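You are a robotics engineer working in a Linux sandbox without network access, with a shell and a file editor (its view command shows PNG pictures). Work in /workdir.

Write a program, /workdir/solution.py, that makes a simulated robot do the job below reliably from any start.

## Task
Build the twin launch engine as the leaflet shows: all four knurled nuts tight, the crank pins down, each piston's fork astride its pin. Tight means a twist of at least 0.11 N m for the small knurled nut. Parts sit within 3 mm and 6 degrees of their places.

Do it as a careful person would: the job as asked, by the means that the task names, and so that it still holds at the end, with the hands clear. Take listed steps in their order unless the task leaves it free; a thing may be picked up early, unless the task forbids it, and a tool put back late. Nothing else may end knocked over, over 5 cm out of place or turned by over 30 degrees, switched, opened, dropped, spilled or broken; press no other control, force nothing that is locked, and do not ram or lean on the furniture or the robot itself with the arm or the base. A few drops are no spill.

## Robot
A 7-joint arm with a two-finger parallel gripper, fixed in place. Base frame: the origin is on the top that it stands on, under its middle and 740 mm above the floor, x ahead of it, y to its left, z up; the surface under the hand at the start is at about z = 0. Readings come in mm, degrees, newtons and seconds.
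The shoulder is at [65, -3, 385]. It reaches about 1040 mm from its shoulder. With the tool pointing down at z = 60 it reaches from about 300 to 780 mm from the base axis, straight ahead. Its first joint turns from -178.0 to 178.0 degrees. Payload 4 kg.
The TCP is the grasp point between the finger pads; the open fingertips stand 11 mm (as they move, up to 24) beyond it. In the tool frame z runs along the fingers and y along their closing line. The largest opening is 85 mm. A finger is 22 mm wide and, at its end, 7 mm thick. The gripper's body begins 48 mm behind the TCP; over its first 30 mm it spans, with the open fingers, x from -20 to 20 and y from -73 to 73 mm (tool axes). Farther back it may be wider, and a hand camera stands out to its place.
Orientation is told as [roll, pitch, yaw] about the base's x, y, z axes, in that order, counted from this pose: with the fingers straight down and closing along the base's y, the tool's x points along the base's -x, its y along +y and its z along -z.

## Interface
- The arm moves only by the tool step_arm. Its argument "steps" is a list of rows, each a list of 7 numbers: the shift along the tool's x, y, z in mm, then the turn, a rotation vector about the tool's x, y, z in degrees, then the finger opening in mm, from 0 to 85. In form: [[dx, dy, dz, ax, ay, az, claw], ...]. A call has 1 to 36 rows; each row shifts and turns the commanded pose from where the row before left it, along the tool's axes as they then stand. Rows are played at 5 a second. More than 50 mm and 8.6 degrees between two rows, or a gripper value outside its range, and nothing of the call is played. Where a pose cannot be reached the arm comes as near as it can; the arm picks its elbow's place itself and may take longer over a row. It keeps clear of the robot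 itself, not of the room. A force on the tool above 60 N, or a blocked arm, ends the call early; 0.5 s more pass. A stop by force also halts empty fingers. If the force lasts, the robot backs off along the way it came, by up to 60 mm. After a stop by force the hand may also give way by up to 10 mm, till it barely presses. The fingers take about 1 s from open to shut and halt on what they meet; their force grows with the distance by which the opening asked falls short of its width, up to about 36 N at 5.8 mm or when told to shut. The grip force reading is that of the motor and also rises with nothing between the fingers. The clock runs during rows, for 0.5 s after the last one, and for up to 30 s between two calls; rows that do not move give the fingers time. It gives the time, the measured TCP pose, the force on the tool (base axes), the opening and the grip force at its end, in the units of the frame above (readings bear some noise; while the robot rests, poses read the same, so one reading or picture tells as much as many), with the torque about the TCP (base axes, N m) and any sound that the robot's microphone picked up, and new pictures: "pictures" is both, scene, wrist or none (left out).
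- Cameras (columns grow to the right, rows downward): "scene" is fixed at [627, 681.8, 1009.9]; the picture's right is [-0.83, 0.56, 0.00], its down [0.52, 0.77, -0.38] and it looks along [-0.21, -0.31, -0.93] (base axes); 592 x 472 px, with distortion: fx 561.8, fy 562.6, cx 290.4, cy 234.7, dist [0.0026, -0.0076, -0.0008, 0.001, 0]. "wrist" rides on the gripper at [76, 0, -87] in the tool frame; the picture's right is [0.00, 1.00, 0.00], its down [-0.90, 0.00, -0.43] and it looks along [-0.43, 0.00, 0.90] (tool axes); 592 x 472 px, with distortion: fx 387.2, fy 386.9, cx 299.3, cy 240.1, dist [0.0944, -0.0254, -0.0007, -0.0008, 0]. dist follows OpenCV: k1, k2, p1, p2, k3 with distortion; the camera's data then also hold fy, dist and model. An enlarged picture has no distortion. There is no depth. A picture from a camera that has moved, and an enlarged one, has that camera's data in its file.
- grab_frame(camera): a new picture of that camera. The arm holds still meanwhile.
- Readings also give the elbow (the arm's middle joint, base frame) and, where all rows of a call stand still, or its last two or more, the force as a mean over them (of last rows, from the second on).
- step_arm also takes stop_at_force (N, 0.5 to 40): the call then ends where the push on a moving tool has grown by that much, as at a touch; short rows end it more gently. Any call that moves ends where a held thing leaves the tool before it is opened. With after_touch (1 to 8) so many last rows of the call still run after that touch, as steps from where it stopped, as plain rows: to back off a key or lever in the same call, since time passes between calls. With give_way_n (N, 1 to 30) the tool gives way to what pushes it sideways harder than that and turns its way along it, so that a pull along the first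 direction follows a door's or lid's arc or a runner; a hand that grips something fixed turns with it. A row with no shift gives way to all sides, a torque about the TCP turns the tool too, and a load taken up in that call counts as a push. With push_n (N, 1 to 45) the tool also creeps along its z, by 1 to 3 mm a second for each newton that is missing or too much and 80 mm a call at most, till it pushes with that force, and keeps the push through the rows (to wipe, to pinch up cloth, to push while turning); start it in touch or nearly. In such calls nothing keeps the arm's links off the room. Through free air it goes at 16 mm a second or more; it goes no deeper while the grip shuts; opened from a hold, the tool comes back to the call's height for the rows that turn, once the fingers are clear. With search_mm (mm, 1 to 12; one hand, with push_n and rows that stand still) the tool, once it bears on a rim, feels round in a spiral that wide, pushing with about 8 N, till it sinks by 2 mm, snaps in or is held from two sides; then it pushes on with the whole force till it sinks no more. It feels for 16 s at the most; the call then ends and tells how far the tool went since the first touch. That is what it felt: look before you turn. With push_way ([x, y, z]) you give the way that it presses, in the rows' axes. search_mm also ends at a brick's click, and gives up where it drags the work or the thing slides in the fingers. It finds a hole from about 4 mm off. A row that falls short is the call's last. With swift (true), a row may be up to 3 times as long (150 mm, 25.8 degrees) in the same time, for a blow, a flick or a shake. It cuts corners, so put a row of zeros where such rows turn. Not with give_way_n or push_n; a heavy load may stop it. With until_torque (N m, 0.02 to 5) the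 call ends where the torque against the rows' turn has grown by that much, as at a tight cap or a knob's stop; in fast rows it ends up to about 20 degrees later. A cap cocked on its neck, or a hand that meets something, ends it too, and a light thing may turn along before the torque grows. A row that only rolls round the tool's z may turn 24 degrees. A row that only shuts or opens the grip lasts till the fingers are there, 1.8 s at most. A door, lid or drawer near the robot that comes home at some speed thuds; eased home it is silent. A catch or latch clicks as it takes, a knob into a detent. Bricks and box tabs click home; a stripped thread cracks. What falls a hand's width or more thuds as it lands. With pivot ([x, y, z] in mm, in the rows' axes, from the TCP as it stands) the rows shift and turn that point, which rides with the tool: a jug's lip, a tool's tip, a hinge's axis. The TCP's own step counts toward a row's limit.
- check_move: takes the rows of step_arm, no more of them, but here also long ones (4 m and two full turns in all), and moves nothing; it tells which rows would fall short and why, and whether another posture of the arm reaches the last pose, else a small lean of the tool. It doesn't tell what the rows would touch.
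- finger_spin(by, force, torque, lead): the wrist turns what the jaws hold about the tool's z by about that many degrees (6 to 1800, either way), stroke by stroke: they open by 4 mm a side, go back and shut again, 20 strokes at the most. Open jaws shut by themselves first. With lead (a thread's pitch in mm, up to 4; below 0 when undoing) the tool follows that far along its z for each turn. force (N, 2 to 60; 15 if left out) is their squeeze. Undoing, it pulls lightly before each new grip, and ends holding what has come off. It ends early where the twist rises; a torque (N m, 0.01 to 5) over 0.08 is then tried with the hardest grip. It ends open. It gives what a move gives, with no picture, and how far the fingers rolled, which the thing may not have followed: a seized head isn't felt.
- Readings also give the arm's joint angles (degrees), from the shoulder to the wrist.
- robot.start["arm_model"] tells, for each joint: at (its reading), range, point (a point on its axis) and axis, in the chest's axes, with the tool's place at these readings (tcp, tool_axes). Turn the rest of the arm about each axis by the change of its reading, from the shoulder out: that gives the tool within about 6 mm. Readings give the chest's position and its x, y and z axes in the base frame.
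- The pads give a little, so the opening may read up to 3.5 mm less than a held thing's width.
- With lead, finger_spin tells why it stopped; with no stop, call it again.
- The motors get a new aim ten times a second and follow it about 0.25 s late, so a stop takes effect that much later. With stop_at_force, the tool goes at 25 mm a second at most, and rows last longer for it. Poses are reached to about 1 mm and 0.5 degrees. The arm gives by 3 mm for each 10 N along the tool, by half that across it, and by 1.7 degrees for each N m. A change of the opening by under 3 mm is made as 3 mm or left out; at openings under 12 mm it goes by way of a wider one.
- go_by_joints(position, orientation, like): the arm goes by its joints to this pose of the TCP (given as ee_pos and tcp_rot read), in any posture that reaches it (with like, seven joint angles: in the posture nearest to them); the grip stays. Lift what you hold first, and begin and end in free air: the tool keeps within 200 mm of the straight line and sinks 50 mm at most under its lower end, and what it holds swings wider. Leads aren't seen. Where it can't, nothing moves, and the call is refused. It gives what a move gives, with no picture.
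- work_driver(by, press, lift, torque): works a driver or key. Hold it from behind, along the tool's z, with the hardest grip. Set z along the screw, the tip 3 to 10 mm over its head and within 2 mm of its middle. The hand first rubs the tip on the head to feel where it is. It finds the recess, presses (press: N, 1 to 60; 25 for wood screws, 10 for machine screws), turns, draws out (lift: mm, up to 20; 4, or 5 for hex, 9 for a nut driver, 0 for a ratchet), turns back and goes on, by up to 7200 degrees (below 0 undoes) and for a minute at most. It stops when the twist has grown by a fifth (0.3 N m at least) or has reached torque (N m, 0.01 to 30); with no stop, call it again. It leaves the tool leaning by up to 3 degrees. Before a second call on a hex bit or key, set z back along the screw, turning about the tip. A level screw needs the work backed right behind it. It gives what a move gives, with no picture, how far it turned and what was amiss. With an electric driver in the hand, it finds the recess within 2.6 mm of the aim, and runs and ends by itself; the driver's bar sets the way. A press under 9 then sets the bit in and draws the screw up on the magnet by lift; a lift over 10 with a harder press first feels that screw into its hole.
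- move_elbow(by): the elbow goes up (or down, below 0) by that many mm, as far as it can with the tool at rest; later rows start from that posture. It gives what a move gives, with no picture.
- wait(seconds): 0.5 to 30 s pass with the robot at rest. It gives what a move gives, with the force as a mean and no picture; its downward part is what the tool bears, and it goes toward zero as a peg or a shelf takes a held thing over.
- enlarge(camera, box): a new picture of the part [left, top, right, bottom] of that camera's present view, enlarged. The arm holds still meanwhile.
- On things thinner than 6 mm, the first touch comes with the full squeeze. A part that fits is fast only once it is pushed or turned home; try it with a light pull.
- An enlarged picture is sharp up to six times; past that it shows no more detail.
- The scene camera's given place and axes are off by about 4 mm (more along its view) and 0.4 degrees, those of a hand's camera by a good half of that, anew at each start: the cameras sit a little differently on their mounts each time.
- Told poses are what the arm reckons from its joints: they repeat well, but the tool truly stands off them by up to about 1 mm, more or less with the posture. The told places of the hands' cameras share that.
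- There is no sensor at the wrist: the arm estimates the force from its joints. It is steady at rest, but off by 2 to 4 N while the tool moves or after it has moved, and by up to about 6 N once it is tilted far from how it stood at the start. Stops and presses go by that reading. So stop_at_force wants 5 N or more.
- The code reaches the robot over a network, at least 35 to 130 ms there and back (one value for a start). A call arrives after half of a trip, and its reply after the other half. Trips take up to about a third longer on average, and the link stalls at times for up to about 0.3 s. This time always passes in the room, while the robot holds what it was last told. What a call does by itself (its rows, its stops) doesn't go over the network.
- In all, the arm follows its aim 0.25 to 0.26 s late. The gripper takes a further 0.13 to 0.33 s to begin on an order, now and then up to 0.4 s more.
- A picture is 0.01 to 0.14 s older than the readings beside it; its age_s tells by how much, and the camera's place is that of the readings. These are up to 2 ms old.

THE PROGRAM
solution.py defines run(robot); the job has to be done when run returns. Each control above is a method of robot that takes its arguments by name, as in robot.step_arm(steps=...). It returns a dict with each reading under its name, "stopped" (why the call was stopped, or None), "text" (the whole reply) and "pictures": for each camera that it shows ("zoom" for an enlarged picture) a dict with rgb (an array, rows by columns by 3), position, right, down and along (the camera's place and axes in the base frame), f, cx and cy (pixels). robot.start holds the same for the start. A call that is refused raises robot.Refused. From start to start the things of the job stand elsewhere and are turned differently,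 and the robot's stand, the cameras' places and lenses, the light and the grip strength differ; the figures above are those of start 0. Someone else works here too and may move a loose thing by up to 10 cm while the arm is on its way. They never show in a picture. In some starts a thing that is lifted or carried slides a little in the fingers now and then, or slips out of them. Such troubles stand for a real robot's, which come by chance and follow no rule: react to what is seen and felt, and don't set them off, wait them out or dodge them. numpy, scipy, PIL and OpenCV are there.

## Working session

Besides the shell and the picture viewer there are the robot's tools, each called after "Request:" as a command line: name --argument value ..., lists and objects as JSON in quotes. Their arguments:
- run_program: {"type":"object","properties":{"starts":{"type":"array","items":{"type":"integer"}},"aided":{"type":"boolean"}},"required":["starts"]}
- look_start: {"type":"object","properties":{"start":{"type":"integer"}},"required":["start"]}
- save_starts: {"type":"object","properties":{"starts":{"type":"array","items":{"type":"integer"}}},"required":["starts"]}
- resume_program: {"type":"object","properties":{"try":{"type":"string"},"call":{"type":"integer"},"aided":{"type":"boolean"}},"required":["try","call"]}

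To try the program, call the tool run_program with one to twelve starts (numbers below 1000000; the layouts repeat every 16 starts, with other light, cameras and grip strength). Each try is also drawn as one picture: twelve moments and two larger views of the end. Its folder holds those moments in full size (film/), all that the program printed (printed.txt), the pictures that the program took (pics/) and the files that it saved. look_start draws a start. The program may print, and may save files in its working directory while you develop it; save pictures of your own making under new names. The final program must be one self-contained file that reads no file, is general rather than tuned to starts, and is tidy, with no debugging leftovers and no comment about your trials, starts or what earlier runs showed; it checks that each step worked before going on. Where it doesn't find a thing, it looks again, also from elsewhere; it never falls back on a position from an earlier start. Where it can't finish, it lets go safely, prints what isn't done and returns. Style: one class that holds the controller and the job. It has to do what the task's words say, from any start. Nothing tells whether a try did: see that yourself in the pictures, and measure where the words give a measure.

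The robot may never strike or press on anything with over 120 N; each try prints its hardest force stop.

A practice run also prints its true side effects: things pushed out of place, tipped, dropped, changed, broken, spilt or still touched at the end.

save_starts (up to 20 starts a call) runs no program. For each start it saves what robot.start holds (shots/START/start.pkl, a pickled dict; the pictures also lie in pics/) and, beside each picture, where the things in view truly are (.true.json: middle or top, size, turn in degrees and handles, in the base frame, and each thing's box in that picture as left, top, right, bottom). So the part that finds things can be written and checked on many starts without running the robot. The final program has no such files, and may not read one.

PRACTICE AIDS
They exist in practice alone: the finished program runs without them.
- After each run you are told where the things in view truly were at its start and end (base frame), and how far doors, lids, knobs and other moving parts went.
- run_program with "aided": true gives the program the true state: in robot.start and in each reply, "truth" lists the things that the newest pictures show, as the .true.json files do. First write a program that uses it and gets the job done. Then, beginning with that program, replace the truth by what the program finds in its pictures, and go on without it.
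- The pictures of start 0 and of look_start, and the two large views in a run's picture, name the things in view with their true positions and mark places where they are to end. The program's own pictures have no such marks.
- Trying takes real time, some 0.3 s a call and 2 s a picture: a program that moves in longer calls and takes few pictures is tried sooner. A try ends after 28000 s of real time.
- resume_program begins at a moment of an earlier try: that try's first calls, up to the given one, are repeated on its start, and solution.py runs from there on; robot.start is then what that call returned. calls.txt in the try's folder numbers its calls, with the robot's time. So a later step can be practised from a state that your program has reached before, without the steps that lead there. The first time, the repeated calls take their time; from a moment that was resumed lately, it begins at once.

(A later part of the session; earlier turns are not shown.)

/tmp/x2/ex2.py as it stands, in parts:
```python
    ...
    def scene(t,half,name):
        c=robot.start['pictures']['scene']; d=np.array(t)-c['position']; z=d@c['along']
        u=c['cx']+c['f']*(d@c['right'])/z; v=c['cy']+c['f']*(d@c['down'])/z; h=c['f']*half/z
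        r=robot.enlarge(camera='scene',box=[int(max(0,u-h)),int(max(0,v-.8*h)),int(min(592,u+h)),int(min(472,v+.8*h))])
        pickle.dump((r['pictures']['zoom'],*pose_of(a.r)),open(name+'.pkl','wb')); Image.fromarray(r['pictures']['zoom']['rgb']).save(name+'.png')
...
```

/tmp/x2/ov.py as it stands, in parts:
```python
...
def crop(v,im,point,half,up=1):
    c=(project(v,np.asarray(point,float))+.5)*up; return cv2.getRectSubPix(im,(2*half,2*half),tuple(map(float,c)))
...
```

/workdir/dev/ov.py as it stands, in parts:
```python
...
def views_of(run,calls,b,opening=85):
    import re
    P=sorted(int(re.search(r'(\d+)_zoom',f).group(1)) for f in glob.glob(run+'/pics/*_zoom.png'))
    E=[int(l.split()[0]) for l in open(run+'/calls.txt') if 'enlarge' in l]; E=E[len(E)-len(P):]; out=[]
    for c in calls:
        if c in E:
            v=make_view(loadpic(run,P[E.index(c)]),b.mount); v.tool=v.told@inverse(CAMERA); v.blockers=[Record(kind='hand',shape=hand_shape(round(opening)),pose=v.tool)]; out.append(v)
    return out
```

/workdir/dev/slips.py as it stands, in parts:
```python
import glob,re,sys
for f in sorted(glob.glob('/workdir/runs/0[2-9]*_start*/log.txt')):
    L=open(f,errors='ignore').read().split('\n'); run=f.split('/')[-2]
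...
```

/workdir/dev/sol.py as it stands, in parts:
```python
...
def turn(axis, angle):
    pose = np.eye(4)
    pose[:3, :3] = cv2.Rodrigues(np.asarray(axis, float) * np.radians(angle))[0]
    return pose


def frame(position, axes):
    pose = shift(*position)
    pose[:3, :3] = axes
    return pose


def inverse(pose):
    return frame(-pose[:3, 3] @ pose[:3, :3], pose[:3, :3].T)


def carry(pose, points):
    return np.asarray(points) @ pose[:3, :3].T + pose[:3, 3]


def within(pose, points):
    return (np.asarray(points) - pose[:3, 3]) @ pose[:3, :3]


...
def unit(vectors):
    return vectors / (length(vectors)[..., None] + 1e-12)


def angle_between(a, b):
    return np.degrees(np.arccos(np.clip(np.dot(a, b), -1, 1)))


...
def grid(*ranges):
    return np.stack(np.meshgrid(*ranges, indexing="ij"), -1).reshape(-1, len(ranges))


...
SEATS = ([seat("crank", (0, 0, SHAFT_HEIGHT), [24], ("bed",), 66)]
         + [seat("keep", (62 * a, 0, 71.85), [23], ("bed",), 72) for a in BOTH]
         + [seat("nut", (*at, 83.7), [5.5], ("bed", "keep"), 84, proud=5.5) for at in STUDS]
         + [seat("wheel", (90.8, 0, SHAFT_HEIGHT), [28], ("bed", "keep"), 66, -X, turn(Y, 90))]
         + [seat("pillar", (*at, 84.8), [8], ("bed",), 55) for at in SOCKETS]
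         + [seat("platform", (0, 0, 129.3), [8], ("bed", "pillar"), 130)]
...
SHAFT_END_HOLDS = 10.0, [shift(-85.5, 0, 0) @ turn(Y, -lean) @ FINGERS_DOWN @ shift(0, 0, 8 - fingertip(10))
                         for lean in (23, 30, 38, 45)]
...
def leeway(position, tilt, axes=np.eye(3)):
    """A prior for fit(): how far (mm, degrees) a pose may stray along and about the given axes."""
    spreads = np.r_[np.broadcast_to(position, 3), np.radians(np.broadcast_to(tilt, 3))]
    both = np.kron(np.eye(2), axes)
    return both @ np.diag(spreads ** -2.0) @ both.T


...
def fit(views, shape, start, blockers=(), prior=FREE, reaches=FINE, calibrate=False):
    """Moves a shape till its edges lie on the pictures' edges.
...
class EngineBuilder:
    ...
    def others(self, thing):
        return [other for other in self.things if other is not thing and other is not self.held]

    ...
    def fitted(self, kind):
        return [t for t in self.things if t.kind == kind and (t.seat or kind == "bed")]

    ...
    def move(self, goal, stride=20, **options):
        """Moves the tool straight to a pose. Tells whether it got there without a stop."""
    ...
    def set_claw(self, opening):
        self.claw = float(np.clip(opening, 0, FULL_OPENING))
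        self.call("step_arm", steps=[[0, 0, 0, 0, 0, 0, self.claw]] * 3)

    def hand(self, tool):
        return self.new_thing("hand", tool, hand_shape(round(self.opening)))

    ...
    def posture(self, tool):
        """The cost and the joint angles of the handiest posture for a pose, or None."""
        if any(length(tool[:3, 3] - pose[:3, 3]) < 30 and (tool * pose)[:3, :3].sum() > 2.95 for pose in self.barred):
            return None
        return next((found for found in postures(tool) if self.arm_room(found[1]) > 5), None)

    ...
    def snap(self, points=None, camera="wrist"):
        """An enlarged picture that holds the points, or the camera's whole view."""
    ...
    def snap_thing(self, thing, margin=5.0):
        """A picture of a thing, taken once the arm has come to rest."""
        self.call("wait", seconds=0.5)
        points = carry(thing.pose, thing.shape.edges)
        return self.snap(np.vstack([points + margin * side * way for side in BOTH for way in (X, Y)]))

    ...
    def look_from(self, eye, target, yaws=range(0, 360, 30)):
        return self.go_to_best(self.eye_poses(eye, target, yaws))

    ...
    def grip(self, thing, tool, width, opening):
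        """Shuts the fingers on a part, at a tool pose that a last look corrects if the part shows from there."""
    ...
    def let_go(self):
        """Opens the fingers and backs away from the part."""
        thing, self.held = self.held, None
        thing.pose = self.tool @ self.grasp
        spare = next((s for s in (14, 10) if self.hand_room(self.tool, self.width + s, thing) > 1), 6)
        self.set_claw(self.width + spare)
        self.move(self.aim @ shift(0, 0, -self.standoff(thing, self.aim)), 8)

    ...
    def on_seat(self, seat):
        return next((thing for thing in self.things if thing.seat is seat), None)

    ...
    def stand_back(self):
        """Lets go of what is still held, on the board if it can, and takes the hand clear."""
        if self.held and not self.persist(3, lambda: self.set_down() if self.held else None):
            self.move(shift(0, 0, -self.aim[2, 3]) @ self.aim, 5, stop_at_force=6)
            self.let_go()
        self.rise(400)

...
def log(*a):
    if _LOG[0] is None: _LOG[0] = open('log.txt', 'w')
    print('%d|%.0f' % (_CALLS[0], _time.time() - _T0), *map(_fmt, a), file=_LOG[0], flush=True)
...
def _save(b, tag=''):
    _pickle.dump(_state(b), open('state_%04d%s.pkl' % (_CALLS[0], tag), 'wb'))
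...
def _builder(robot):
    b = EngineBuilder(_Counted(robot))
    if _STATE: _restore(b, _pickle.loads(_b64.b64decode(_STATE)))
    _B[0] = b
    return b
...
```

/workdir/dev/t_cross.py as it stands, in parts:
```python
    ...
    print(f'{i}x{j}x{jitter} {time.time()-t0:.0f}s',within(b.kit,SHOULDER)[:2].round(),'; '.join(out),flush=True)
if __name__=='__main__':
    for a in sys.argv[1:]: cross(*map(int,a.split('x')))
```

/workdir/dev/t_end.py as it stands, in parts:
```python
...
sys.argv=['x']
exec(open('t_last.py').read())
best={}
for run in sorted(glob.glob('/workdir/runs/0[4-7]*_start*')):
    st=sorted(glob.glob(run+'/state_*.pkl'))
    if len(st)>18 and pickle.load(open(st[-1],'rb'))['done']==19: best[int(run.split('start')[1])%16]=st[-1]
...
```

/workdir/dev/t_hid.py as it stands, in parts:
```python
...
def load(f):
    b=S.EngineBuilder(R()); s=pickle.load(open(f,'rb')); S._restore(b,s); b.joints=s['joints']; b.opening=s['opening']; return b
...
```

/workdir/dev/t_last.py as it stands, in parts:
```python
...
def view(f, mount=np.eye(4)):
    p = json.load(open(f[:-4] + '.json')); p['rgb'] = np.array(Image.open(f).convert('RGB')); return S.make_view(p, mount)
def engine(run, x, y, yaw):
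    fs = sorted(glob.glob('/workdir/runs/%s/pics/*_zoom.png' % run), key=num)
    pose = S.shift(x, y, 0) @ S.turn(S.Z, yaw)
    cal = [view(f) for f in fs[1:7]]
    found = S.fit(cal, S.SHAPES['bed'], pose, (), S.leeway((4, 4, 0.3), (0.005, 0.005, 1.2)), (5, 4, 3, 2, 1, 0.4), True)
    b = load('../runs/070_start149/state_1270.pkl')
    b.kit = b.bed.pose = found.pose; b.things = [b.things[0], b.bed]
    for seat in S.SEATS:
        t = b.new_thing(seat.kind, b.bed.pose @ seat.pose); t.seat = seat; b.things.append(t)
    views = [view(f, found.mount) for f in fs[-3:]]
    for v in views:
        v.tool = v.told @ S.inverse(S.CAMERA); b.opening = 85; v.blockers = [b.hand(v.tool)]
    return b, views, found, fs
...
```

View /tmp/m.png

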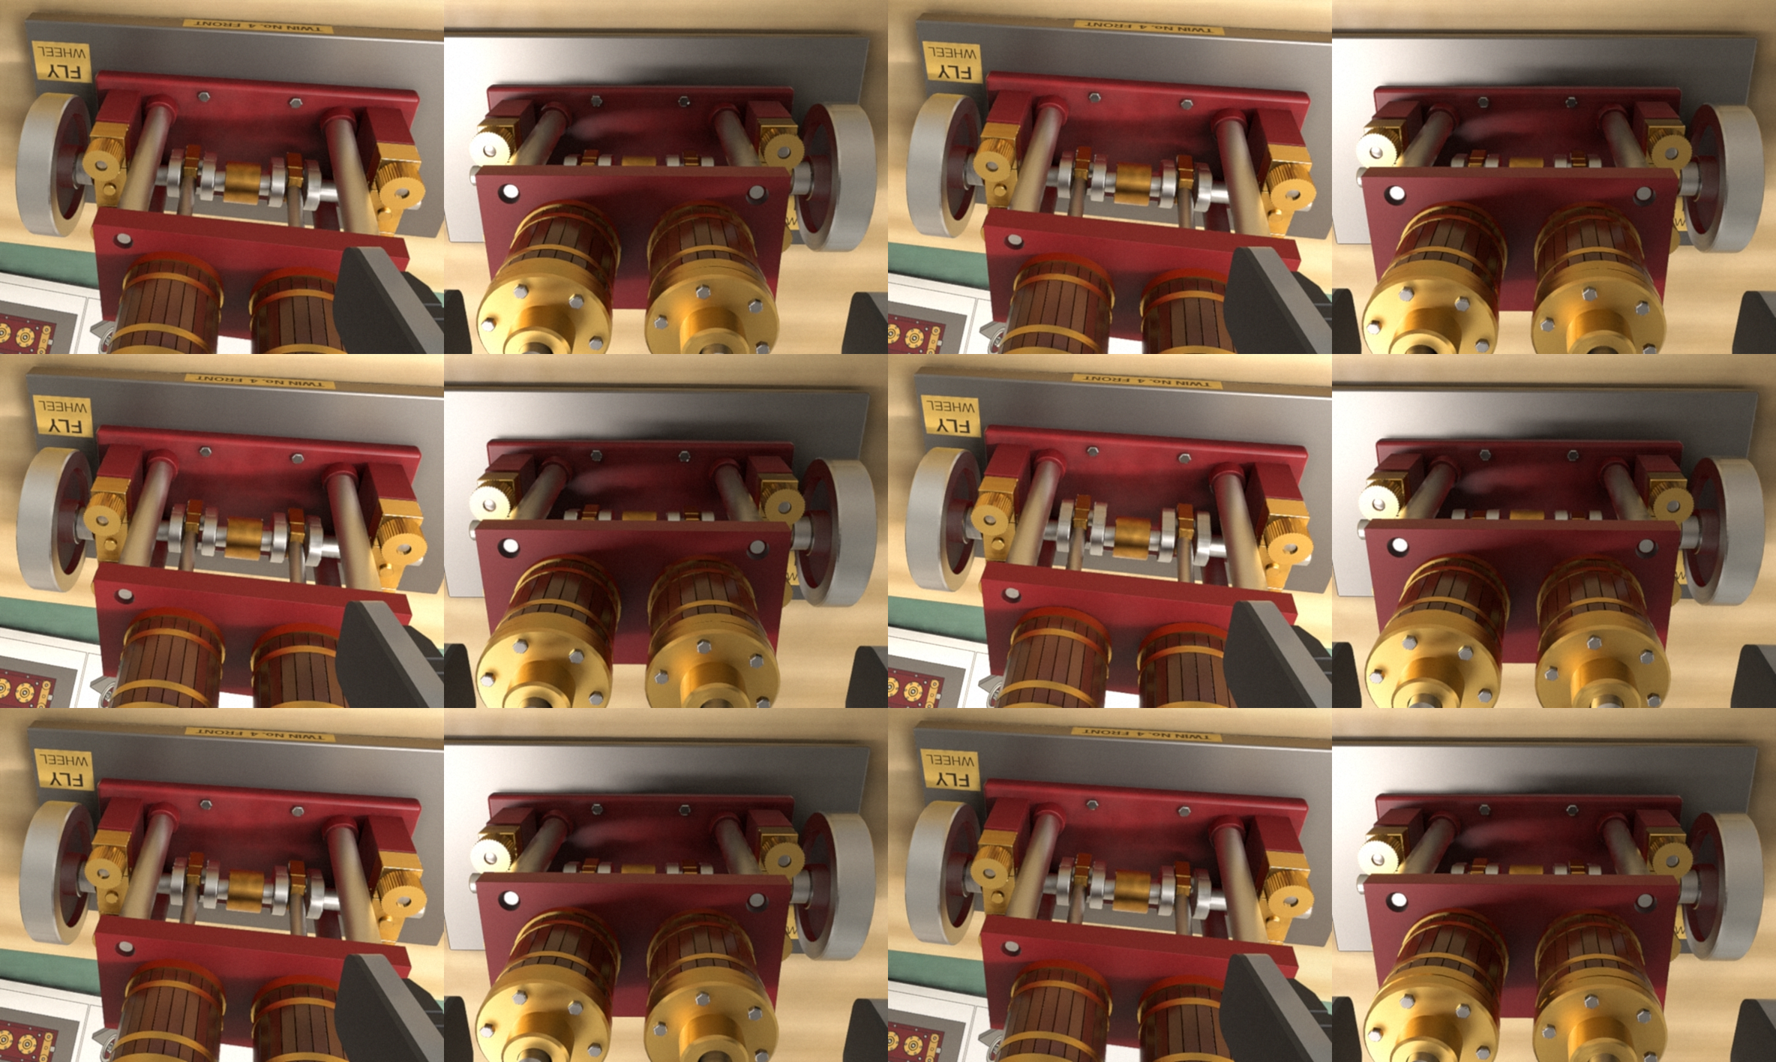

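```bash
cd /workdir; export OMP_NUM_THREADS=1 OPENBLAS_NUM_THREADS=1; cat src/*.py dev/devtools.py > dev/sol.py; cd dev; cat > t_scan.py <<'E'
import sys
sys.argv=['x']
exec(open('t_last.py').read())
import re
def pairs(run):
    fs=sorted(glob.glob(run+'/pics/*_zoom.png'),key=num)
    calls=[l.split() for l in open(run+'/calls.txt')]
    enl=[int(c[0]) for c in calls if len(c)>3 and c[3]=='enlarge']
    assert len(enl)==len(fs),(len(enl),len(fs))
    out=[];heads=0
    for l in open(run+'/log.txt'):
        if 'TILT head' in l: heads+=1
        m=re.match(r'(\d+)\|\d+   crank (\S+) (\S+) (\S+)',l)
        if m and heads==2:
            k=enl.index(int(m[1])); out.append((fs[k-1:k+1],float(m[4])))
    return out
def setup(run,two):
    b=load(sorted(glob.glob(run+'/state_*.pkl'))[-1]); b.opening=85
    views=[view(f,b.mount) for f in two]
    for v in views: v.tool=v.told@S.inverse(S.CAMERA); v.blockers=[b.hand(v.tool)]
    engine=S.fit(views,b.bed.shape,b.bed.pose,b.others(b.bed),S.leeway((2,2,0.005),0.01)).pose
    return b,views,engine
if __name__=='__main__':
  for run in sorted(glob.glob('/workdir/runs/078_start*')):
    for two,r in pairs(run):
        b,views,engine=setup(run,two); crank=b.fitted('crank')[0]; home=engine@S.SEATS[0].pose
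        sl=[(round(S.angle_between(S.unit(v.pose[:3,3]-home[:3,3]),S.Z)),round(np.degrees(np.arctan2(*S.within(home,v.pose[:3,3])[1::-1])))) for v in views]
        fix=S.leeway((1,0.01,0.01),(0.01,0.01,0.01),engine[:3,:3])
        rolls=np.arange(-45,46,3)
        sc=[S.fit(views,crank.shape,home@S.turn(S.X,a),b.others(crank),fix,(0.8,0.4)).score for a in rolls]
        print(run[-3:],'%6.1f'%r,sl,'best',rolls[np.argmax(sc)],' '.join('%2d'%(100*s) for s in sc))
E
time python t_scan.py
```

```text
176   -1.5 [(38, -87), (22, 85)] best -9 47 47 46 47 47 47 48 48 48 48 48 48 49 48 47 47 46 44 44 44 44 44 44 44 45 45 44 44 44 44 44
176    3.6 [(38, -86), (22, 85)] best -9 45 45 45 45 46 46 46 46 46 46 46 46 46 45 44 45 46 46 45 46 44 43 45 45 46 45 45 45 45 45 45
176   22.5 [(38, -86), (22, 85)] best -9 47 48 47 48 47 49 48 48 48 48 48 49 49 49 47 46 45 44 44 44 44 44 44 44 45 45 44 44 45 45 44
176  -24.6 [(38, -87), (22, 85)] best -27 51 52 52 53 54 55 55 55 55 53 52 52 51 50 46 46 45 45 45 45 45 45 44 45 45 46 45 45 45 45 45
176  -41.7 [(38, -87), (22, 85)] best 0 46 46 46 46 46 47 47 47 47 47 47 47 47 47 47 48 46 45 44 44 43 44 44 45 46 46 45 45 45 45 45
176   32.3 [(38, -87), (22, 86)] best 33 45 45 45 45 45 46 45 45 45 45 44 45 45 44 44 44 44 44 44 44 44 45 47 49 51 51 52 51 51 50 51
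176   -7.9 [(38, -87), (22, 85)] best -6 45 46 45 46 46 46 46 46 46 46 46 46 47 47 46 46 45 43 44 43 44 43 45 44 45 45 44 44 44 44 44
176    8.5 [(38, -87), (22, 86)] best 9 45 45 45 45 46 46 46 46 46 46 45 46 44 45 44 44 44 46 48 46 45 45 45 45 46 46 46 45 45 45 45
176   -3.5 [(38, -87), (22, 85)] best -6 47 47 47 47 48 48 48 48 48 48 48 49 48 49 49 48 46 45 45 45 45 45 46 46 47 47 46 46 46 46 46
176   -3.6 [(38, -87), (22, 85)] best -6 47 48 48 48 49 49 48 49 49 49 48 49 49 50 49 48 46 46 46 46 46 46 46 47 47 47 46 46 46 46 46
176   -0.3 [(38, -86), (22, 85)] best -12 46 46 46 46 47 47 46 46 46 46 46 47 46 46 46 46 46 44 43 43 43 43 44 44 45 45 44 44 44 44 44
177   -4.2 [(39, -88), (38, 87)] best -6 45 46 45 45 46 46 46 46 45 46 46 46 46 47 47 47 46 46 45 45 45 45 45 46 46 46 45 45 45 45 45
177    3.2 [(39, -59), (39, 88)] best 3 47 47 47 47 48 48 48 47 47 47 47 47 47 47 48 48 50 49 49 48 49 48 48 48 48 48 48 48 48 47 48
177   -2.4 [(39, -88), (39, 87)] best -6 46 46 46 46 47 47 47 46 46 47 47 47 47 47 47 47 46 46 46 46 46 46 46 46 46 46 46 46 46 46 45
183   -1.9 [(39, -102), (38, 132)] best -18 44 44 44 44 44 45 45 45 45 46 45 45 45 45 45 45 44 43 43 43 43 44 44 43 44 44 44 43 43 42 43
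183    5.4 [(39, -102), (38, 133)] best -18 45 45 45 45 45 46 46 46 46 46 46 45 45 45 44 45 46 46 45 45 45 45 45 45 45 45 45 44 44 44 43
183   -3.2 [(39, -102), (38, 133)] best -6 44 44 44 45 45 46 46 46 46 46 46 46 46 47 46 45 44 44 44 44 44 44 44 44 44 44 44 44 44 43 43
183   -2.4 [(39, -102), (40, -43)] best 30 42 43 43 43 43 44 44 44 45 45 45 45 45 47 47 47 45 46 46 47 47 48 49 48 49 49 49 49 49 49 49
185   -2.6 [(38, -103), (39, -43)] best 27 42 42 42 42 42 43 43 43 44 43 44 43 45 46 47 46 44 44 45 45 46 46 47 46 48 47 48 47 48 48 48
185    4.6 [(39, -73), (39, 45)] best 3 43 44 44 44 44 44 45 45 45 46 46 46 46 46 45 45 47 46 45 44 44 44 44 44 45 44 45 44 45 44 44
185   -2.3 [(38, -102), (40, -43)] best 27 41 41 42 42 42 42 43 43 43 44 44 43 44 46 46 46 44 44 45 45 45 46 47 46 47 47 47 47 47 47 47
189   -3.2 [(39, -87), (38, 87)] best -6 42 43 42 43 42 43 43 43 42 43 43 43 43 43 43 42 41 41 41 41 41 41 41 41 42 42 42 41 41 41 41
189    5.4 [(38, -117), (39, -57)] best 36 41 41 42 42 42 43 43 43 44 44 44 45 45 45 45 46 48 49 47 47 48 48 49 50 51 51 51 51 50 51 50
189   -3.8 [(39, -87), (38, 87)] best -6 42 43 43 43 43 43 43 43 42 43 42 42 42 43 42 42 41 41 41 41 41 41 41 41 42 42 42 41 41 41 41
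189   -0.8 [(38, -117), (39, 87)] best 0 41 41 41 41 41 42 42 41 41 42 42 42 42 42 42 43 41 42 42 42 42 42 42 43 42 43 42 43 42 42 42
196    1.4 [(37, -103), (37, 132)] best 3 48 48 48 48 49 49 49 49 50 50 50 50 49 49 50 51 51 49 48 49 49 49 49 49 49 49 49 48 48 48 47
196   -4.2 [(37, -103), (38, 72)] best -3 48 48 48 48 48 48 49 48 49 48 48 48 49 49 49 48 47 46 47 47 47 47 47 47 47 47 47 46 47 46 46
196    3.2 [(37, -102), (37, 132)] best 3 47 47 47 47 47 48 48 48 48 48 48 48 48 47 47 48 49 48 47 47 47 47 47 48 47 47 46 47 46 46 46
196    0.7 [(37, -102), (37, 132)] best 0 48 48 48 49 49 49 50 49 50 50 50 49 49 49 50 51 50 49 49 48 49 49 49 49 49 49 49 48 48 48 47
201   -0.1 [(39, -72), (39, 44)] best 0 47 47 47 47 48 48 48 48 49 49 49 49 49 49 50 51 49 47 47 47 48 48 48 48 48 48 48 48 47 47 47
201    4.8 [(38, -102), (39, -43)] best 33 46 46 46 47 47 48 47 48 48 48 48 48 49 49 49 50 52 52 51 52 52 52 53 52 53 53 54 53 53 53 53
201   -1.8 [(38, -102), (39, -43)] best 42 44 44 45 46 45 46 46 46 47 47 47 47 48 49 50 50 48 48 49 49 50 50 51 50 52 51 51 51 52 52 51
real	1m5.477s
user	1m5.041s
sys	0m0.239s
```

```bash
cd /workdir; grep -n "crank\|piston" src/20_models.py; sed -n '/"crank"/,/"keep"/p' src/20_models.py | head -60; cat src/35_search.py | sed -n 1,110p
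```

```text
11:STOWED = ([("pillar", (*at, 60.5)) for at in PILLAR_STANDS] + [("piston", (*at, 12.5)) for at in PISTON_HOLDERS]
42:    "crank": make_shape(
66:    "piston": make_shape(
    "crank": make_shape(
        [rod("brass", 9.9, -8, 8, axis=0), rod("steel", 5, -14, 14, axis=0),
         rod("steel", 5, -80.3, -34, axis=0, bevel=1), rod("steel", 5, 34, 105.5, axis=0, bevel=1),
         rod("steel", 8, 72.2, 79.8, axis=0)]
        + [rod("steel", 8, 47 * a, 51.5 * a, axis=0) for a in BOTH]
        + [rod("steel", 4, 18 * a, 30 * a, (0, -9), axis=0) for a in BOTH]
        + [rod("steel", radius, low * a, (low + 5.8) * a, (0, drop), axis=0) for a in BOTH
           for low in (13.1, 29.1) for radius, drop in ((9.8, 0), (8, -9))]),
    "keep": make_shape(


# ---------------------------------------------------------------- searching

CELL = 2.0
AREA = np.arange(-600, 601, CELL), np.arange(-222, 351, CELL)
GROUND, ENGINE_LEVELS = (18,), (36, 52, 68, 84, 140, 184)


def colours_at(view, points):
    """The picture's colours at points in space, and which of the points are in it."""
    pixels = project(view, points)
    at = np.clip(np.round(pixels), 0, view.size - 1).astype(int)
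    return view.rgb[at[..., 1], at[..., 0]].astype(np.float32) + 4, inside(view, pixels)


def find_leaflet(views, kit):
    """The leaflet's pose: the one with paper just inside its border and the green mat outside."""
    borders = [carry(LEAFLET_SLOPE, np.vstack([grid(spread(200, 25), [-gap], [0]),
                                               grid([-213 - gap, 213 + gap], np.arange(10, 200, 20), [0])]))
               for gap in (8, -8)]
    best = np.array([0, 220, 0])
    for reach, step in (((180, 90, 36), (9, 6, 2)), ((10, 8, 3), (2, 2, 0.5))):
        trials = best + grid(*[np.arange(-r, r + 0.1, s) for r, s in zip(reach, step)])
        axes = Rotation.from_euler("z", trials[:, 2:], degrees=True).as_matrix().transpose(0, 2, 1)
        outer, inner = (carry(kit, border @ axes + trials[:, None] * (1, 1, 0)) for border in borders)
        score = 0
        for view in views:
            (outside, shown), (paper, also) = colours_at(view, outer), colours_at(view, inner)
            contrast = np.log(paper / outside)
            greener = np.minimum(contrast[..., 0] - contrast[..., 1], contrast[..., 0] / 2)
            score += (np.clip(greener / 0.1, -1, 1) * (shown & also)).sum(1)
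        best = trials[score >= score.max() - 1].mean(0)
    return kit @ shift(*best[:2], 0) @ turn(Z, best[2])


def wood_colour(views, kit):
    points = carry(kit, grid(np.arange(-350, 351, 10), np.arange(-180, -60, 10), [BOARD_TOP]))
    return np.median(np.vstack([colours[shown] for colours, shown in (colours_at(v, points) for v in views)]), 0)


def tints(colours, wood):
    """How much yellower and how much redder than the board's wood the colours are."""
    red, green, blue = np.moveaxis(np.log(colours / wood), -1, 0)
    return green - blue, red - green


def colour_match(views, shape, pose, blockers, wood):
    """How well the pictures bear out the colours of a shape at a pose, from 0 to 1."""
    looks = {"brass": lambda yellow, red: np.minimum(yellow / 0.25, 3 - red / 0.2),
             "red": lambda yellow, red: red / 0.4,
             "stave": lambda yellow, red: red / 0.2,
             "steel": lambda yellow, red: np.minimum(2 - yellow / 0.2, 3 - np.abs(red) / 0.15)}
    agreed = {colour: [] for colour in looks}
    for view in views:
        points, eye = carry(pose, shape.skin), within(pose, view.pose[:3, 3])
        colours, shown = colours_at(view, points)
        shown &= (shape.normals @ unit(eye) > 0.25) & (colours[:, 1] < 255)
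        shown &= ~hidden(shape, shape.skin, eye) & ~blocked(view, points, blockers)
        for colour, look in looks.items():
            agreed[colour] += list(np.clip(look(*tints(colours[shown & (shape.colours == colour)], wood)), 0, 1))
    return min([np.mean(values) for values in agreed.values() if len(values) > 12], default=0.5)


def loose_edges(view, things):
    """The picture's strong edges that belong to none of the known things, and where these hide it."""
    edges = np.uint8(length(view.tensor) > max(0.5, 5 * view.noise) ** 2)
    cover = np.zeros_like(edges)
    for thing in [*things, *view.blockers]:
        scale = min(pixels_per_mm(view, carry(thing.pose, thing.shape.middle)), view.f / view.pose[2, 3] * 1.3)
        solids = thing.shape.solids
        if thing.kind in ("board", "bed"):
            solids = [solid for solid in solids if solid.colour == "label"]
            for pixel in project(view, seen_edges(view, thing.shape, thing.pose, ())[0]).astype(int):
                cv2.circle(edges, pixel, int(2.5 * scale + 1), 0, -1)
        for solid in solids:
            points = carry(thing.pose, solid_edges(solid, solid.half[:2].max() / 3)[0])
            points = points[within(view.pose, points)[:, 2] > 10]
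            if len(points):
                hull = cv2.convexHull(np.clip(project(view, points), -9000, 9000).astype(np.int32))
                margin = 8 if thing.kind in ("hand", "leaflet", "stand") else 2.2
                cv2.polylines(cover, [hull], True, 1, int(2 * margin * scale) + 1)
                cv2.fillConvexPoly(cover, hull, 1)
    return edges * (1 - cover), cover


def chart(views, things, kit, wood, levels):
    """Maps of the work area at some heights: unexplained edges that all views show, and what none shows.

    The lowest one also shows the cloth.
    """
    cells = carry(kit, grid(levels, *AREA)[:, [1, 2, 0]])
    least, total, yellow, seen = np.ones(len(cells)), *np.zeros((3, len(cells)))
    for view in views:
        pixels = project(view, cells)
        shown = np.flatnonzero(inside(view, pixels))
        if len(shown):
            edges, cover = loose_edges(view, things)
            column, row = pixels[shown].astype(int).T
            blur = 3.5 * pixels_per_mm(view, cells[shown].mean(0))
            density, covered = (cv2.GaussianBlur(np.float32(layer), (0, 0), blur)[row, column]
                                for layer in (edges, cover))
            shown, density = shown[covered < 0.4], density[covered < 0.4] * blur / 8
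            least[shown] = np.minimum(least[shown], density)
            total[shown] += density
            yellow[shown] += tints(colours_at(view, cells[shown] - 12 * Z)[0], wood)[0]
            seen[shown] += 1
    least, total, yellow, seen = np.reshape([least, total, yellow, seen], (4, len(levels), len(AREA[0]), -1))
    busy = np.sqrt(least * total / np.maximum(seen, 1))
    labels, _ = ndimage.label(ndimage.binary_opening(yellow[0] > 0.3 * seen[0], np.ones((7, 7))))
```

```bash
cd /workdir; grep -h "TILT head\|TRUED\|TILT platform\|TILT piston\|TILT cyl" runs/078_start*/log.txt | awk '{printf "%s %s %s; ", $1,$3,$4} /TRUED/{print ""}'; python - <<'E'
from PIL import Image
import glob,os
fs=[('078_start176',1373),('078_start176',1425)]
W=Image.new('RGB',(1600,1000))
for i,(r,f) in enumerate(fs):
    im=Image.open(f'/workdir/runs/{r}/pics/{f}_zoom.png').convert('RGB'); print(im.size)
    W.paste(im.crop((200,170,460,300)).resize((1040,520),Image.BICUBIC),(0,i*500))
W.crop((0,0,1040,1000)).save('/tmp/m.png')
E
sed -n '/"piston": make_shape/,/"head"/p' src/20_models.py; sed -n 1,41p src/20_models.py
```

```text
885|1321 TRUED (1); 
962|1405 TRUED (2); 
1017|1454 platform (2); 1054|1492 cylinder (2); 1096|1537 cylinder (2); 1141|1597 piston (3); 1186|1653 piston (3); 1225|1722 head (3); 1264|1767 head (3); 1417|1943 TRUED (3); 
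1520|2046 TRUED (2); 
757|1095 TRUED (1); 
796|1133 platform (2); 833|1167 cylinder (2); 875|1212 cylinder (2); 920|1260 piston (3); 966|1306 piston (4); 1004|1344 head (4); 1042|1388 head (4); 1103|1448 TRUED (2); 
826|1252 TRUED (1); 
862|1282 platform (1); 978|1402 cylinder (1); 756|1091 TRUED (0); 
792|1123 platform (0); 834|1175 cylinder (0); 871|1215 cylinder (0); 917|1267 piston (0); 962|1325 piston (0); 1008|1391 head (0); 1053|1456 head (0); 1125|1520 TRUED (1); 
755|1186 TRUED (0); 
792|1225 platform (1); 832|1264 cylinder (1); 925|1373 cylinder (1); 971|1424 piston (1); 1016|1477 piston (1); 1055|1533 head (1); 1097|1601 head (2); 1148|1654 TRUED (1); 
945|1336 TRUED (0); 
982|1371 platform (1); 1024|1412 cylinder (1); 1062|1455 cylinder (1); 1108|1505 piston (1); 1155|1556 piston (1); 1196|1615 head (1); 1237|1671 head (2); 1315|1743 TRUED (1); 
846|1309 TRUED (1); 
883|1343 platform (1); 921|1385 cylinder (1); 959|1429 cylinder (1); 1005|1477 piston (1); 1051|1528 piston (2); 1093|1580 head (2); 1134|1642 head (2); 1209|1713 TRUED (1); 
742|1154 TRUED (0); 
779|1192 platform (0); 819|1231 cylinder (0); 883|1303 cylinder (0); 928|1348 piston (0); 973|1402 piston (0); 1012|1461 head (1); 1053|1526 head (1); 1103|1574 TRUED (2); 
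(592, 476)
(592, 476)
    "piston": make_shape(
        [box("brass", 3.25, 8.6, (0, 19)), box("hole", 3.25, 4.3, (0, 13)), rod("steel", 3.5, 19, 88),
         rod("steel", 9.95, 88, 103.5, bevel=0.6), rod("steel", 4, 100, 149, bevel=1.1)]
        + [rod("dark", 10, low, low + 1.2) for low in (93.5, 98.5)]),
    "head": make_shape(

# ---------------------------------------------------------------- the kit
# Kit frame: on the mat under the engine's middle, x towards the FLY WHEEL label, z up.

BOARD_TOP, SHAFT_HEIGHT, SOCKET_TOP = 12.0, 66.0, 45.3
STUDS = [(62 * a, 21 * b) for a in BOTH for b in BOTH]
SOCKETS = [(43 * a, 21 * b) for a in BOTH for b in BOTH]
PILLAR_STANDS = [(x, y) for x in (-203, -156) for y in (-43, -93)]
PISTON_HOLDERS = [(195, 50), (285, 50)]
CRANK_REST, PLATFORM_REST, WHEEL_REST = (-12, -140), (-262, 57), (170, -140)
STOWED = ([("pillar", (*at, 60.5)) for at in PILLAR_STANDS] + [("piston", (*at, 12.5)) for at in PISTON_HOLDERS]
          + [("platform", (*PLATFORM_REST, 24))])
LEAFLET_SLOPE = turn(X, 57)
WALLS = (660, 545)

SHAPES = {
    "bed": make_shape(
        [box("grey", 114.8, 59.8, (12, 26)), box("red", 77, 35.7, (26, 36)),
         box("label", (82.3, 108), (-51, -27), (25.9, 26.05))]
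        + [box("red", (54.1 * a, 69.9 * a), 29.9, (36, SHAFT_HEIGHT)) for a in BOTH]
        + [rod("hole", 5.2, 54 * a, 70 * a, (0, SHAFT_HEIGHT), axis=0) for a in BOTH]
        + [rod("steel", 2.5, SHAFT_HEIGHT, 88.7, at, bevel=1.2) for at in STUDS]
        + [rod("red", 7.87, 36, SOCKET_TOP, at) for at in SOCKETS]
        + [rod("hole", 3.7, 36, SOCKET_TOP, at, bevel=-1.15) for at in SOCKETS]
        + [rod("steel", 2.3, 36, 39, (22 * a, 30 * b)) for a in BOTH for b in BOTH], 1.5),
    "board": make_shape([box("wood", 370, (-190, 120), (0, BOARD_TOP))], 2.0),
    "rests": make_shape(
        [rod("block", 11.7, 12, 21.3, at) for at in PILLAR_STANDS]
        + [rod("hole", 3.8, 12, 21.3, at) for at in PILLAR_STANDS]
        + [box("block", 12.7, 17.3, (12, 32.2), shift(*at, 0)) for at in PISTON_HOLDERS]
        + [box("hole", 3.8, 9.4, (12, 32.2), shift(*at, 0)) for at in PISTON_HOLDERS]
        + [box("block", (56 * a, 68 * a), 14, (12, 34), shift(*CRANK_REST, 0)) for a in BOTH]
        + [rod("hole", 5.2, 56 * a + CRANK_REST[0], 68 * a + CRANK_REST[0], (CRANK_REST[1], 34), axis=0)
           for a in BOTH]
        + [box("block", (46.3 * a, 53.5 * a), 34, (12, 19), shift(*PLATFORM_REST, 0)) for a in BOTH]
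        + [box("block", 13.2, (22.5 * a, 30.2 * a), (12, 18), shift(*WHEEL_REST, 0)) for a in BOTH]
        + [box("block", (11.7 * a, 15.7 * a), 14, (12, 23), shift(*WHEEL_REST, 0)) for a in BOTH], 2.0),
    "leaflet": make_shape([box("paper", 213, (0, 300), (-5, 0), LEAFLET_SLOPE)], 6.0),
    "sill": make_shape([box("paper", (615, WALLS[0]), (-800, 90), (405, 455))], 20.0),
    "stand": make_shape([box("dark", (-90, 122), (-130, 215), (65, 102)), rod("grey", 110, 0, 65),
                         rod("dark", 33, 100, 1000, (-45, 165)), rod("paper", 55, 100, 440, (60, 0))], 20.0),
```

View /tmp/m.png

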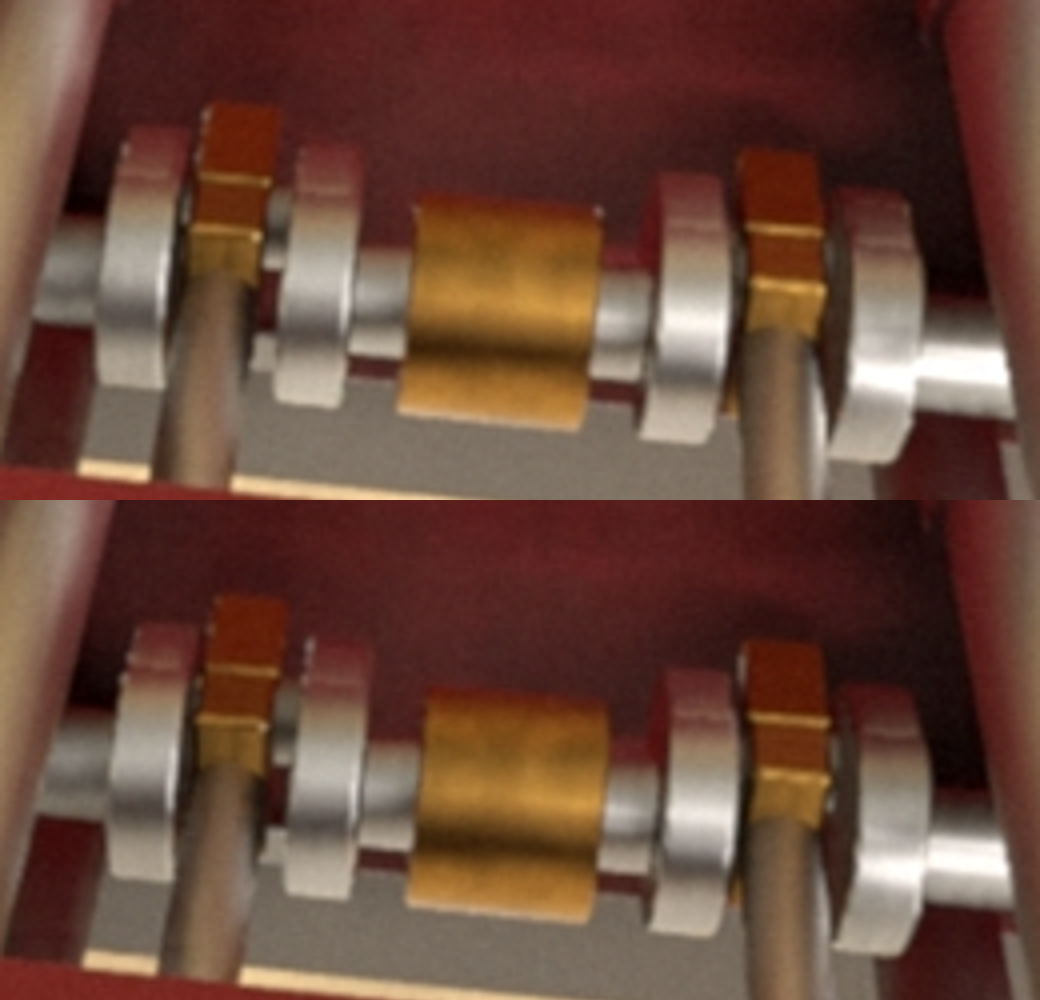

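```bash
cd /workdir; cat dev/build.sh; ls /tmp/*.pkl; python - <<'E'
import json,glob
f=sorted(glob.glob('/workdir/shots/*/pics/*scene.true.json'))[0]
d=json.load(open(f))
d=d if isinstance(d,list) else d.get('things',d)
for i in d:
    if 'crank' in i['name'] or 'piston' in i['name']: print(i)
E
sed -n 1,60p src/10_head.py
```

```text
#!/bin/bash
# usage: build.sh [dev override file [state pickle]]
cd /workdir; cat src/*.py dev/devtools.py > dev/sol.py; cp dev/sol.py solution.py
if [ -n "$2" ]; then echo "_STATE = '$(base64 -w0 $2)'" >> solution.py; else echo "_STATE = None" >> solution.py; fi
if [ -n "$1" ]; then cat "$1" >> solution.py; fi
/tmp/cross_0_13_14.pkl
/tmp/cross_11_5_0.pkl
/tmp/cross_4_13_0.pkl
/tmp/cross_5_13_19.pkl
/tmp/cross_5_8_14.pkl
/tmp/cross_8_5_14.pkl
/tmp/det0.pkl
/tmp/det1.pkl
/tmp/det11.pkl
/tmp/det12.pkl
/tmp/det14.pkl
/tmp/det15.pkl
/tmp/det2.pkl
/tmp/det3.pkl
/tmp/det4.pkl
/tmp/det5.pkl
/tmp/det6.pkl
/tmp/det7.pkl
/tmp/det8.pkl
/tmp/det9.pkl
/tmp/pm.pkl
/tmp/s164.pkl
{'name': 'bright twin crank', 'centre': [479.0, 423.0, 21.0], 'size': [186.0, 20.0, 27.0], 'yaw': 45.0, 'tilt': 78, 'foot_top_z': [9.0, 34.0], 'box': [265, 240, 291, 338]}
{'name': 'fork-ended piston', 'centre': [230.0, 220.0, 87.0], 'size': [20.0, 20.0, 149.0], 'yaw': -180.0, 'tilt': 0, 'foot_top_z': [12.0, 161.0], 'box': [323, 100, 335, 143]}
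{'name': 'fork-ended piston', 'centre': [140.0, 220.0, 87.0], 'size': [20.0, 20.0, 149.0], 'yaw': 180.0, 'tilt': 0, 'foot_top_z': [12.0, 161.0], 'box': [360, 76, 374, 122]}
"""Builds the twin launch engine in the leaflet's order.

The kit and the gripper are modelled as rods and boxes. The same models serve to find and measure things, by
laying their edges on the pictures' edges, and to plan grips and paths that keep clear of everything else.
For each seat on the engine the robot measures a loose part, picks it up (setting it down once or twice if it
has to be turned over), lines it up by the hand camera, pushes it home by feel and checks how it sits. A part
that slips or has been moved is searched for, and the step is tried again. The crank slowly rolls away from
pins down, so it is measured and set again before the platform covers it, and once more at the end.

Lengths are in mm, angles in degrees, poses are 4 x 4 matrices in the robot's base frame.
"""
import contextlib
import itertools
from functools import lru_cache
from types import SimpleNamespace as Record

import cv2
import numpy as np
from scipy import ndimage
from scipy.linalg import block_diag
from scipy.spatial.transform import Rotation

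X, Y, Z = np.eye(3)
BOTH = (-1, 1)


# ---------------------------------------------------------------- poses

def shift(*vector):
    pose = np.eye(4)
    pose[:3, 3] = vector
    return pose


def turn(axis, angle):
    pose = np.eye(4)
    pose[:3, :3] = cv2.Rodrigues(np.asarray(axis, float) * np.radians(angle))[0]
    return pose


def frame(position, axes):
    pose = shift(*position)
    pose[:3, :3] = axes
    return pose


def inverse(pose):
    return frame(-pose[:3, 3] @ pose[:3, :3], pose[:3, :3].T)


def carry(pose, points):
    return np.asarray(points) @ pose[:3, :3].T + pose[:3, 3]


def within(pose, points):
    return (np.asarray(points) - pose[:3, 3]) @ pose[:3, :3]


def turn_vector(axes):
    return np.degrees(Rotation.from_matrix(axes).as_rotvec())
```

```bash
cd /workdir; cat > dev/r_roll.py <<'E'


def run(robot):
    b = _builder(robot); b.aim = b.tool
    crank = b.on_seat(SEATS[0]); home = b.bed.pose @ SEATS[0].pose
    def tilt():
        t = robot.grab_frame(camera="scene")["truth"]; return [i["tilt"] for i in t if "crank" in i["name"]]
    data = []
    def roll(by):
        width, holds = SHAFT_END_HOLDS
        first, last = home @ turn(X, -by / 2), home @ turn(X, by / 2)
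        usable = [hold for hold in holds if b.posture(first @ hold) and b.posture(last @ hold)]
        hold = min(usable, key=lambda hold: b.posture(first @ hold)[0])
        b.grip(crank, first @ hold, width, width + 12)
        start = b.aim @ inverse(hold)
        for share in np.linspace(0, 1, 2 + int(abs(by) / 6))[1:]:
            b.move(frame(start[:3, 3], (turn(home[:3, 0], by * share) @ start)[:3, :3]) @ hold, 10)
        b.let_go()
    total = 0
    for by in (0, 4, 4, -12, -4):
        if by: roll(by)
        total += by
        b.set_claw(85); t0 = tilt()
        for heading, slant in ((-120, 36), (-90, 36), (-90, 28), (-60, 36), (60, 36), (90, 36), (90, 28), (120, 36)):
            for far in (220, 260, 300):
                eye = carry(home, far * carry(turn(Z, heading) @ turn(Y, slant), Z))
                if b.look_from(eye, home[:3, 3], range(0, 360, 15)):
                    wide = b.snap_thing(crank, 9)
                    tight = b.snap(carry(home, grid([-37, 37], [-10, 10], [-17, 10])))
                    data.append(dict(total=total, tilt=t0, heading=heading, slant=slant, far=far, views=[dict(rgb=v.rgb, position=v.told[:3, 3], right=v.told[:3, 0], down=v.told[:3, 1], along=v.told[:3, 2], f=v.f, cx=v.centre[0], cy=v.centre[1]) for v in (wide, tight)]))
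                    break
        log("ROLL", total, t0, tilt(), len(data))
    _save(b); _pickle.dump(data, open('rolls.pkl', 'wb'))
    b.stand_back()
E
dev/build.sh dev/r_roll.py /tmp/s164.pkl
```

```text
(no output)
```

Request:
resume_program --try "073_start164" --call 1041 --aided true

```text
start 164: the program ran to its end; ended at 2513 s after 250 calls; force stops 0; side effects: none; picture: runs/079_start164/film.png
truly, at the start (base frame, mm): bright twin crank middle [660.0, 61.0, 30.0], turned 135.0 degrees; brass bearing keep middle [883.0, -195.0, 18.0], turned -18.0 degrees; brass bearing keep middle [832.0, -324.0, 8.0], turned -41.0 degrees; maroon disc wheel middle [466.0, 131.0, 48.0], turned 147.0 degrees; turned pillar middle [771.0, -116.0, 61.0], turned 135.0 degrees; turned pillar middle [736.0, -152.0, 61.0], turned 135.0 degrees; turned pillar middle [738.0, -83.0, 61.0], turned 135.0 degrees; turned pillar middle [703.0, -119.0, 61.0], turned 135.0 degrees; maroon cylinder platform middle [707.0, -264.0, 24.0], turned 135.0 degrees; lagged cylinder middle [565.0, 216.0, 38.0], turned -135.0 degrees; fork-ended piston middle [389.0, 64.0, 87.0], turned 135.0 degrees; brass gland head middle [449.0, -85.0, 23.0], turned -55.0 degrees; lagged cylinder middle [406.0, 288.0, 38.0], turned -91.0 degrees; fork-ended piston middle [325.0, 127.0, 87.0], turned 135.0 degrees; brass gland head middle [288.0, 181.0, 23.0], turned 46.0 degrees; small knurled nut middle [760.0, -211.0, 18.0], turned 7.0 degrees
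truly, at the end (base frame, mm): bright twin crank middle [553.0, -29.0, 62.0], turned 135.0 degrees; brass bearing keep middle [606.0, -82.0, 72.0], turned -45.0 degrees; brass bearing keep middle [518.0, 5.0, 72.0], turned 135.0 degrees; maroon disc wheel middle [498.0, 26.0, 65.0], turned 135.0 degrees; turned pillar middle [517.0, -23.0, 85.0], turned 134.0 degrees; turned pillar middle [546.0, 7.0, 85.0], turned 123.0 degrees; turned pillar middle [578.0, -84.0, 85.0], turned 17.0 degrees; turned pillar middle [607.0, -54.0, 85.0], turned -174.0 degrees; maroon cylinder platform middle [562.0, -38.0, 129.0], turned 135.0 degrees; lagged cylinder middle [579.0, -55.0, 153.0], turned -155.0 degrees; fork-ended piston middle [579.0, -55.0, 123.0], turned 135.0 degrees; brass gland head middle [579.0, -55.0, 183.0], turned 21.0 degrees; lagged cylinder middle [545.0, -21.0, 153.0], turned 95.0 degrees; fork-ended piston middle [545.0, -21.0, 123.0], turned -45.0 degrees; brass gland head middle [545.0, -21.0, 183.0], turned 105.0 degrees; small knurled nut middle [591.0, -97.0, 84.0], turned -22.0 degrees
```

```bash
cd /workdir; grep "ROLL\|TROUB" runs/079_start164/log.txt; python - <<'E'
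import pickle
from PIL import Image
d=pickle.load(open('/workdir/runs/079_start164/rolls.pkl','rb'))
print([(e['total'],e['heading'],e['slant'],e['far']) for e in d])
W=Image.new('RGB',(592*3,476*3))
for i,e in enumerate([e for e in d if e['total']==0][:9]):
    W.paste(Image.fromarray(e['views'][1]['rgb']),((i%3)*592,(i//3)*476))
W.save('/tmp/m.png')
E
```

```text
1082|24 ROLL 0 (4) (4) 8
1131|59 ROLL 4 (9) (9) 16
1180|96 ROLL 8 (12) (12) 24
1231|137 ROLL -4 (1) (1) 32
1280|174 ROLL -8 (3) (3) 40
[(0, -120, 36, 260), (0, -90, 36, 260), (0, -90, 28, 260), (0, -60, 36, 220), (0, 60, 36, 260), (0, 90, 36, 260), (0, 90, 28, 260), (0, 120, 36, 300), (4, -120, 36, 260), (4, -90, 36, 260), (4, -90, 28, 260), (4, -60, 36, 220), (4, 60, 36, 260), (4, 90, 36, 260), (4, 90, 28, 260), (4, 120, 36, 300), (8, -120, 36, 260), (8, -90, 36, 260), (8, -90, 28, 260), (8, -60, 36, 220), (8, 60, 36, 260), (8, 90, 36, 260), (8, 90, 28, 260), (8, 120, 36, 300), (-4, -120, 36, 260), (-4, -90, 36, 260), (-4, -90, 28, 260), (-4, -60, 36, 220), (-4, 60, 36, 260), (-4, 90, 36, 260), (-4, 90, 28, 260), (-4, 120, 36, 300), (-8, -120, 36, 260), (-8, -90, 36, 260), (-8, -90, 28, 260), (-8, -60, 36, 220), (-8, 60, 36, 260), (-8, 90, 36, 260), (-8, 90, 28, 260), (-8, 120, 36, 300)]
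```

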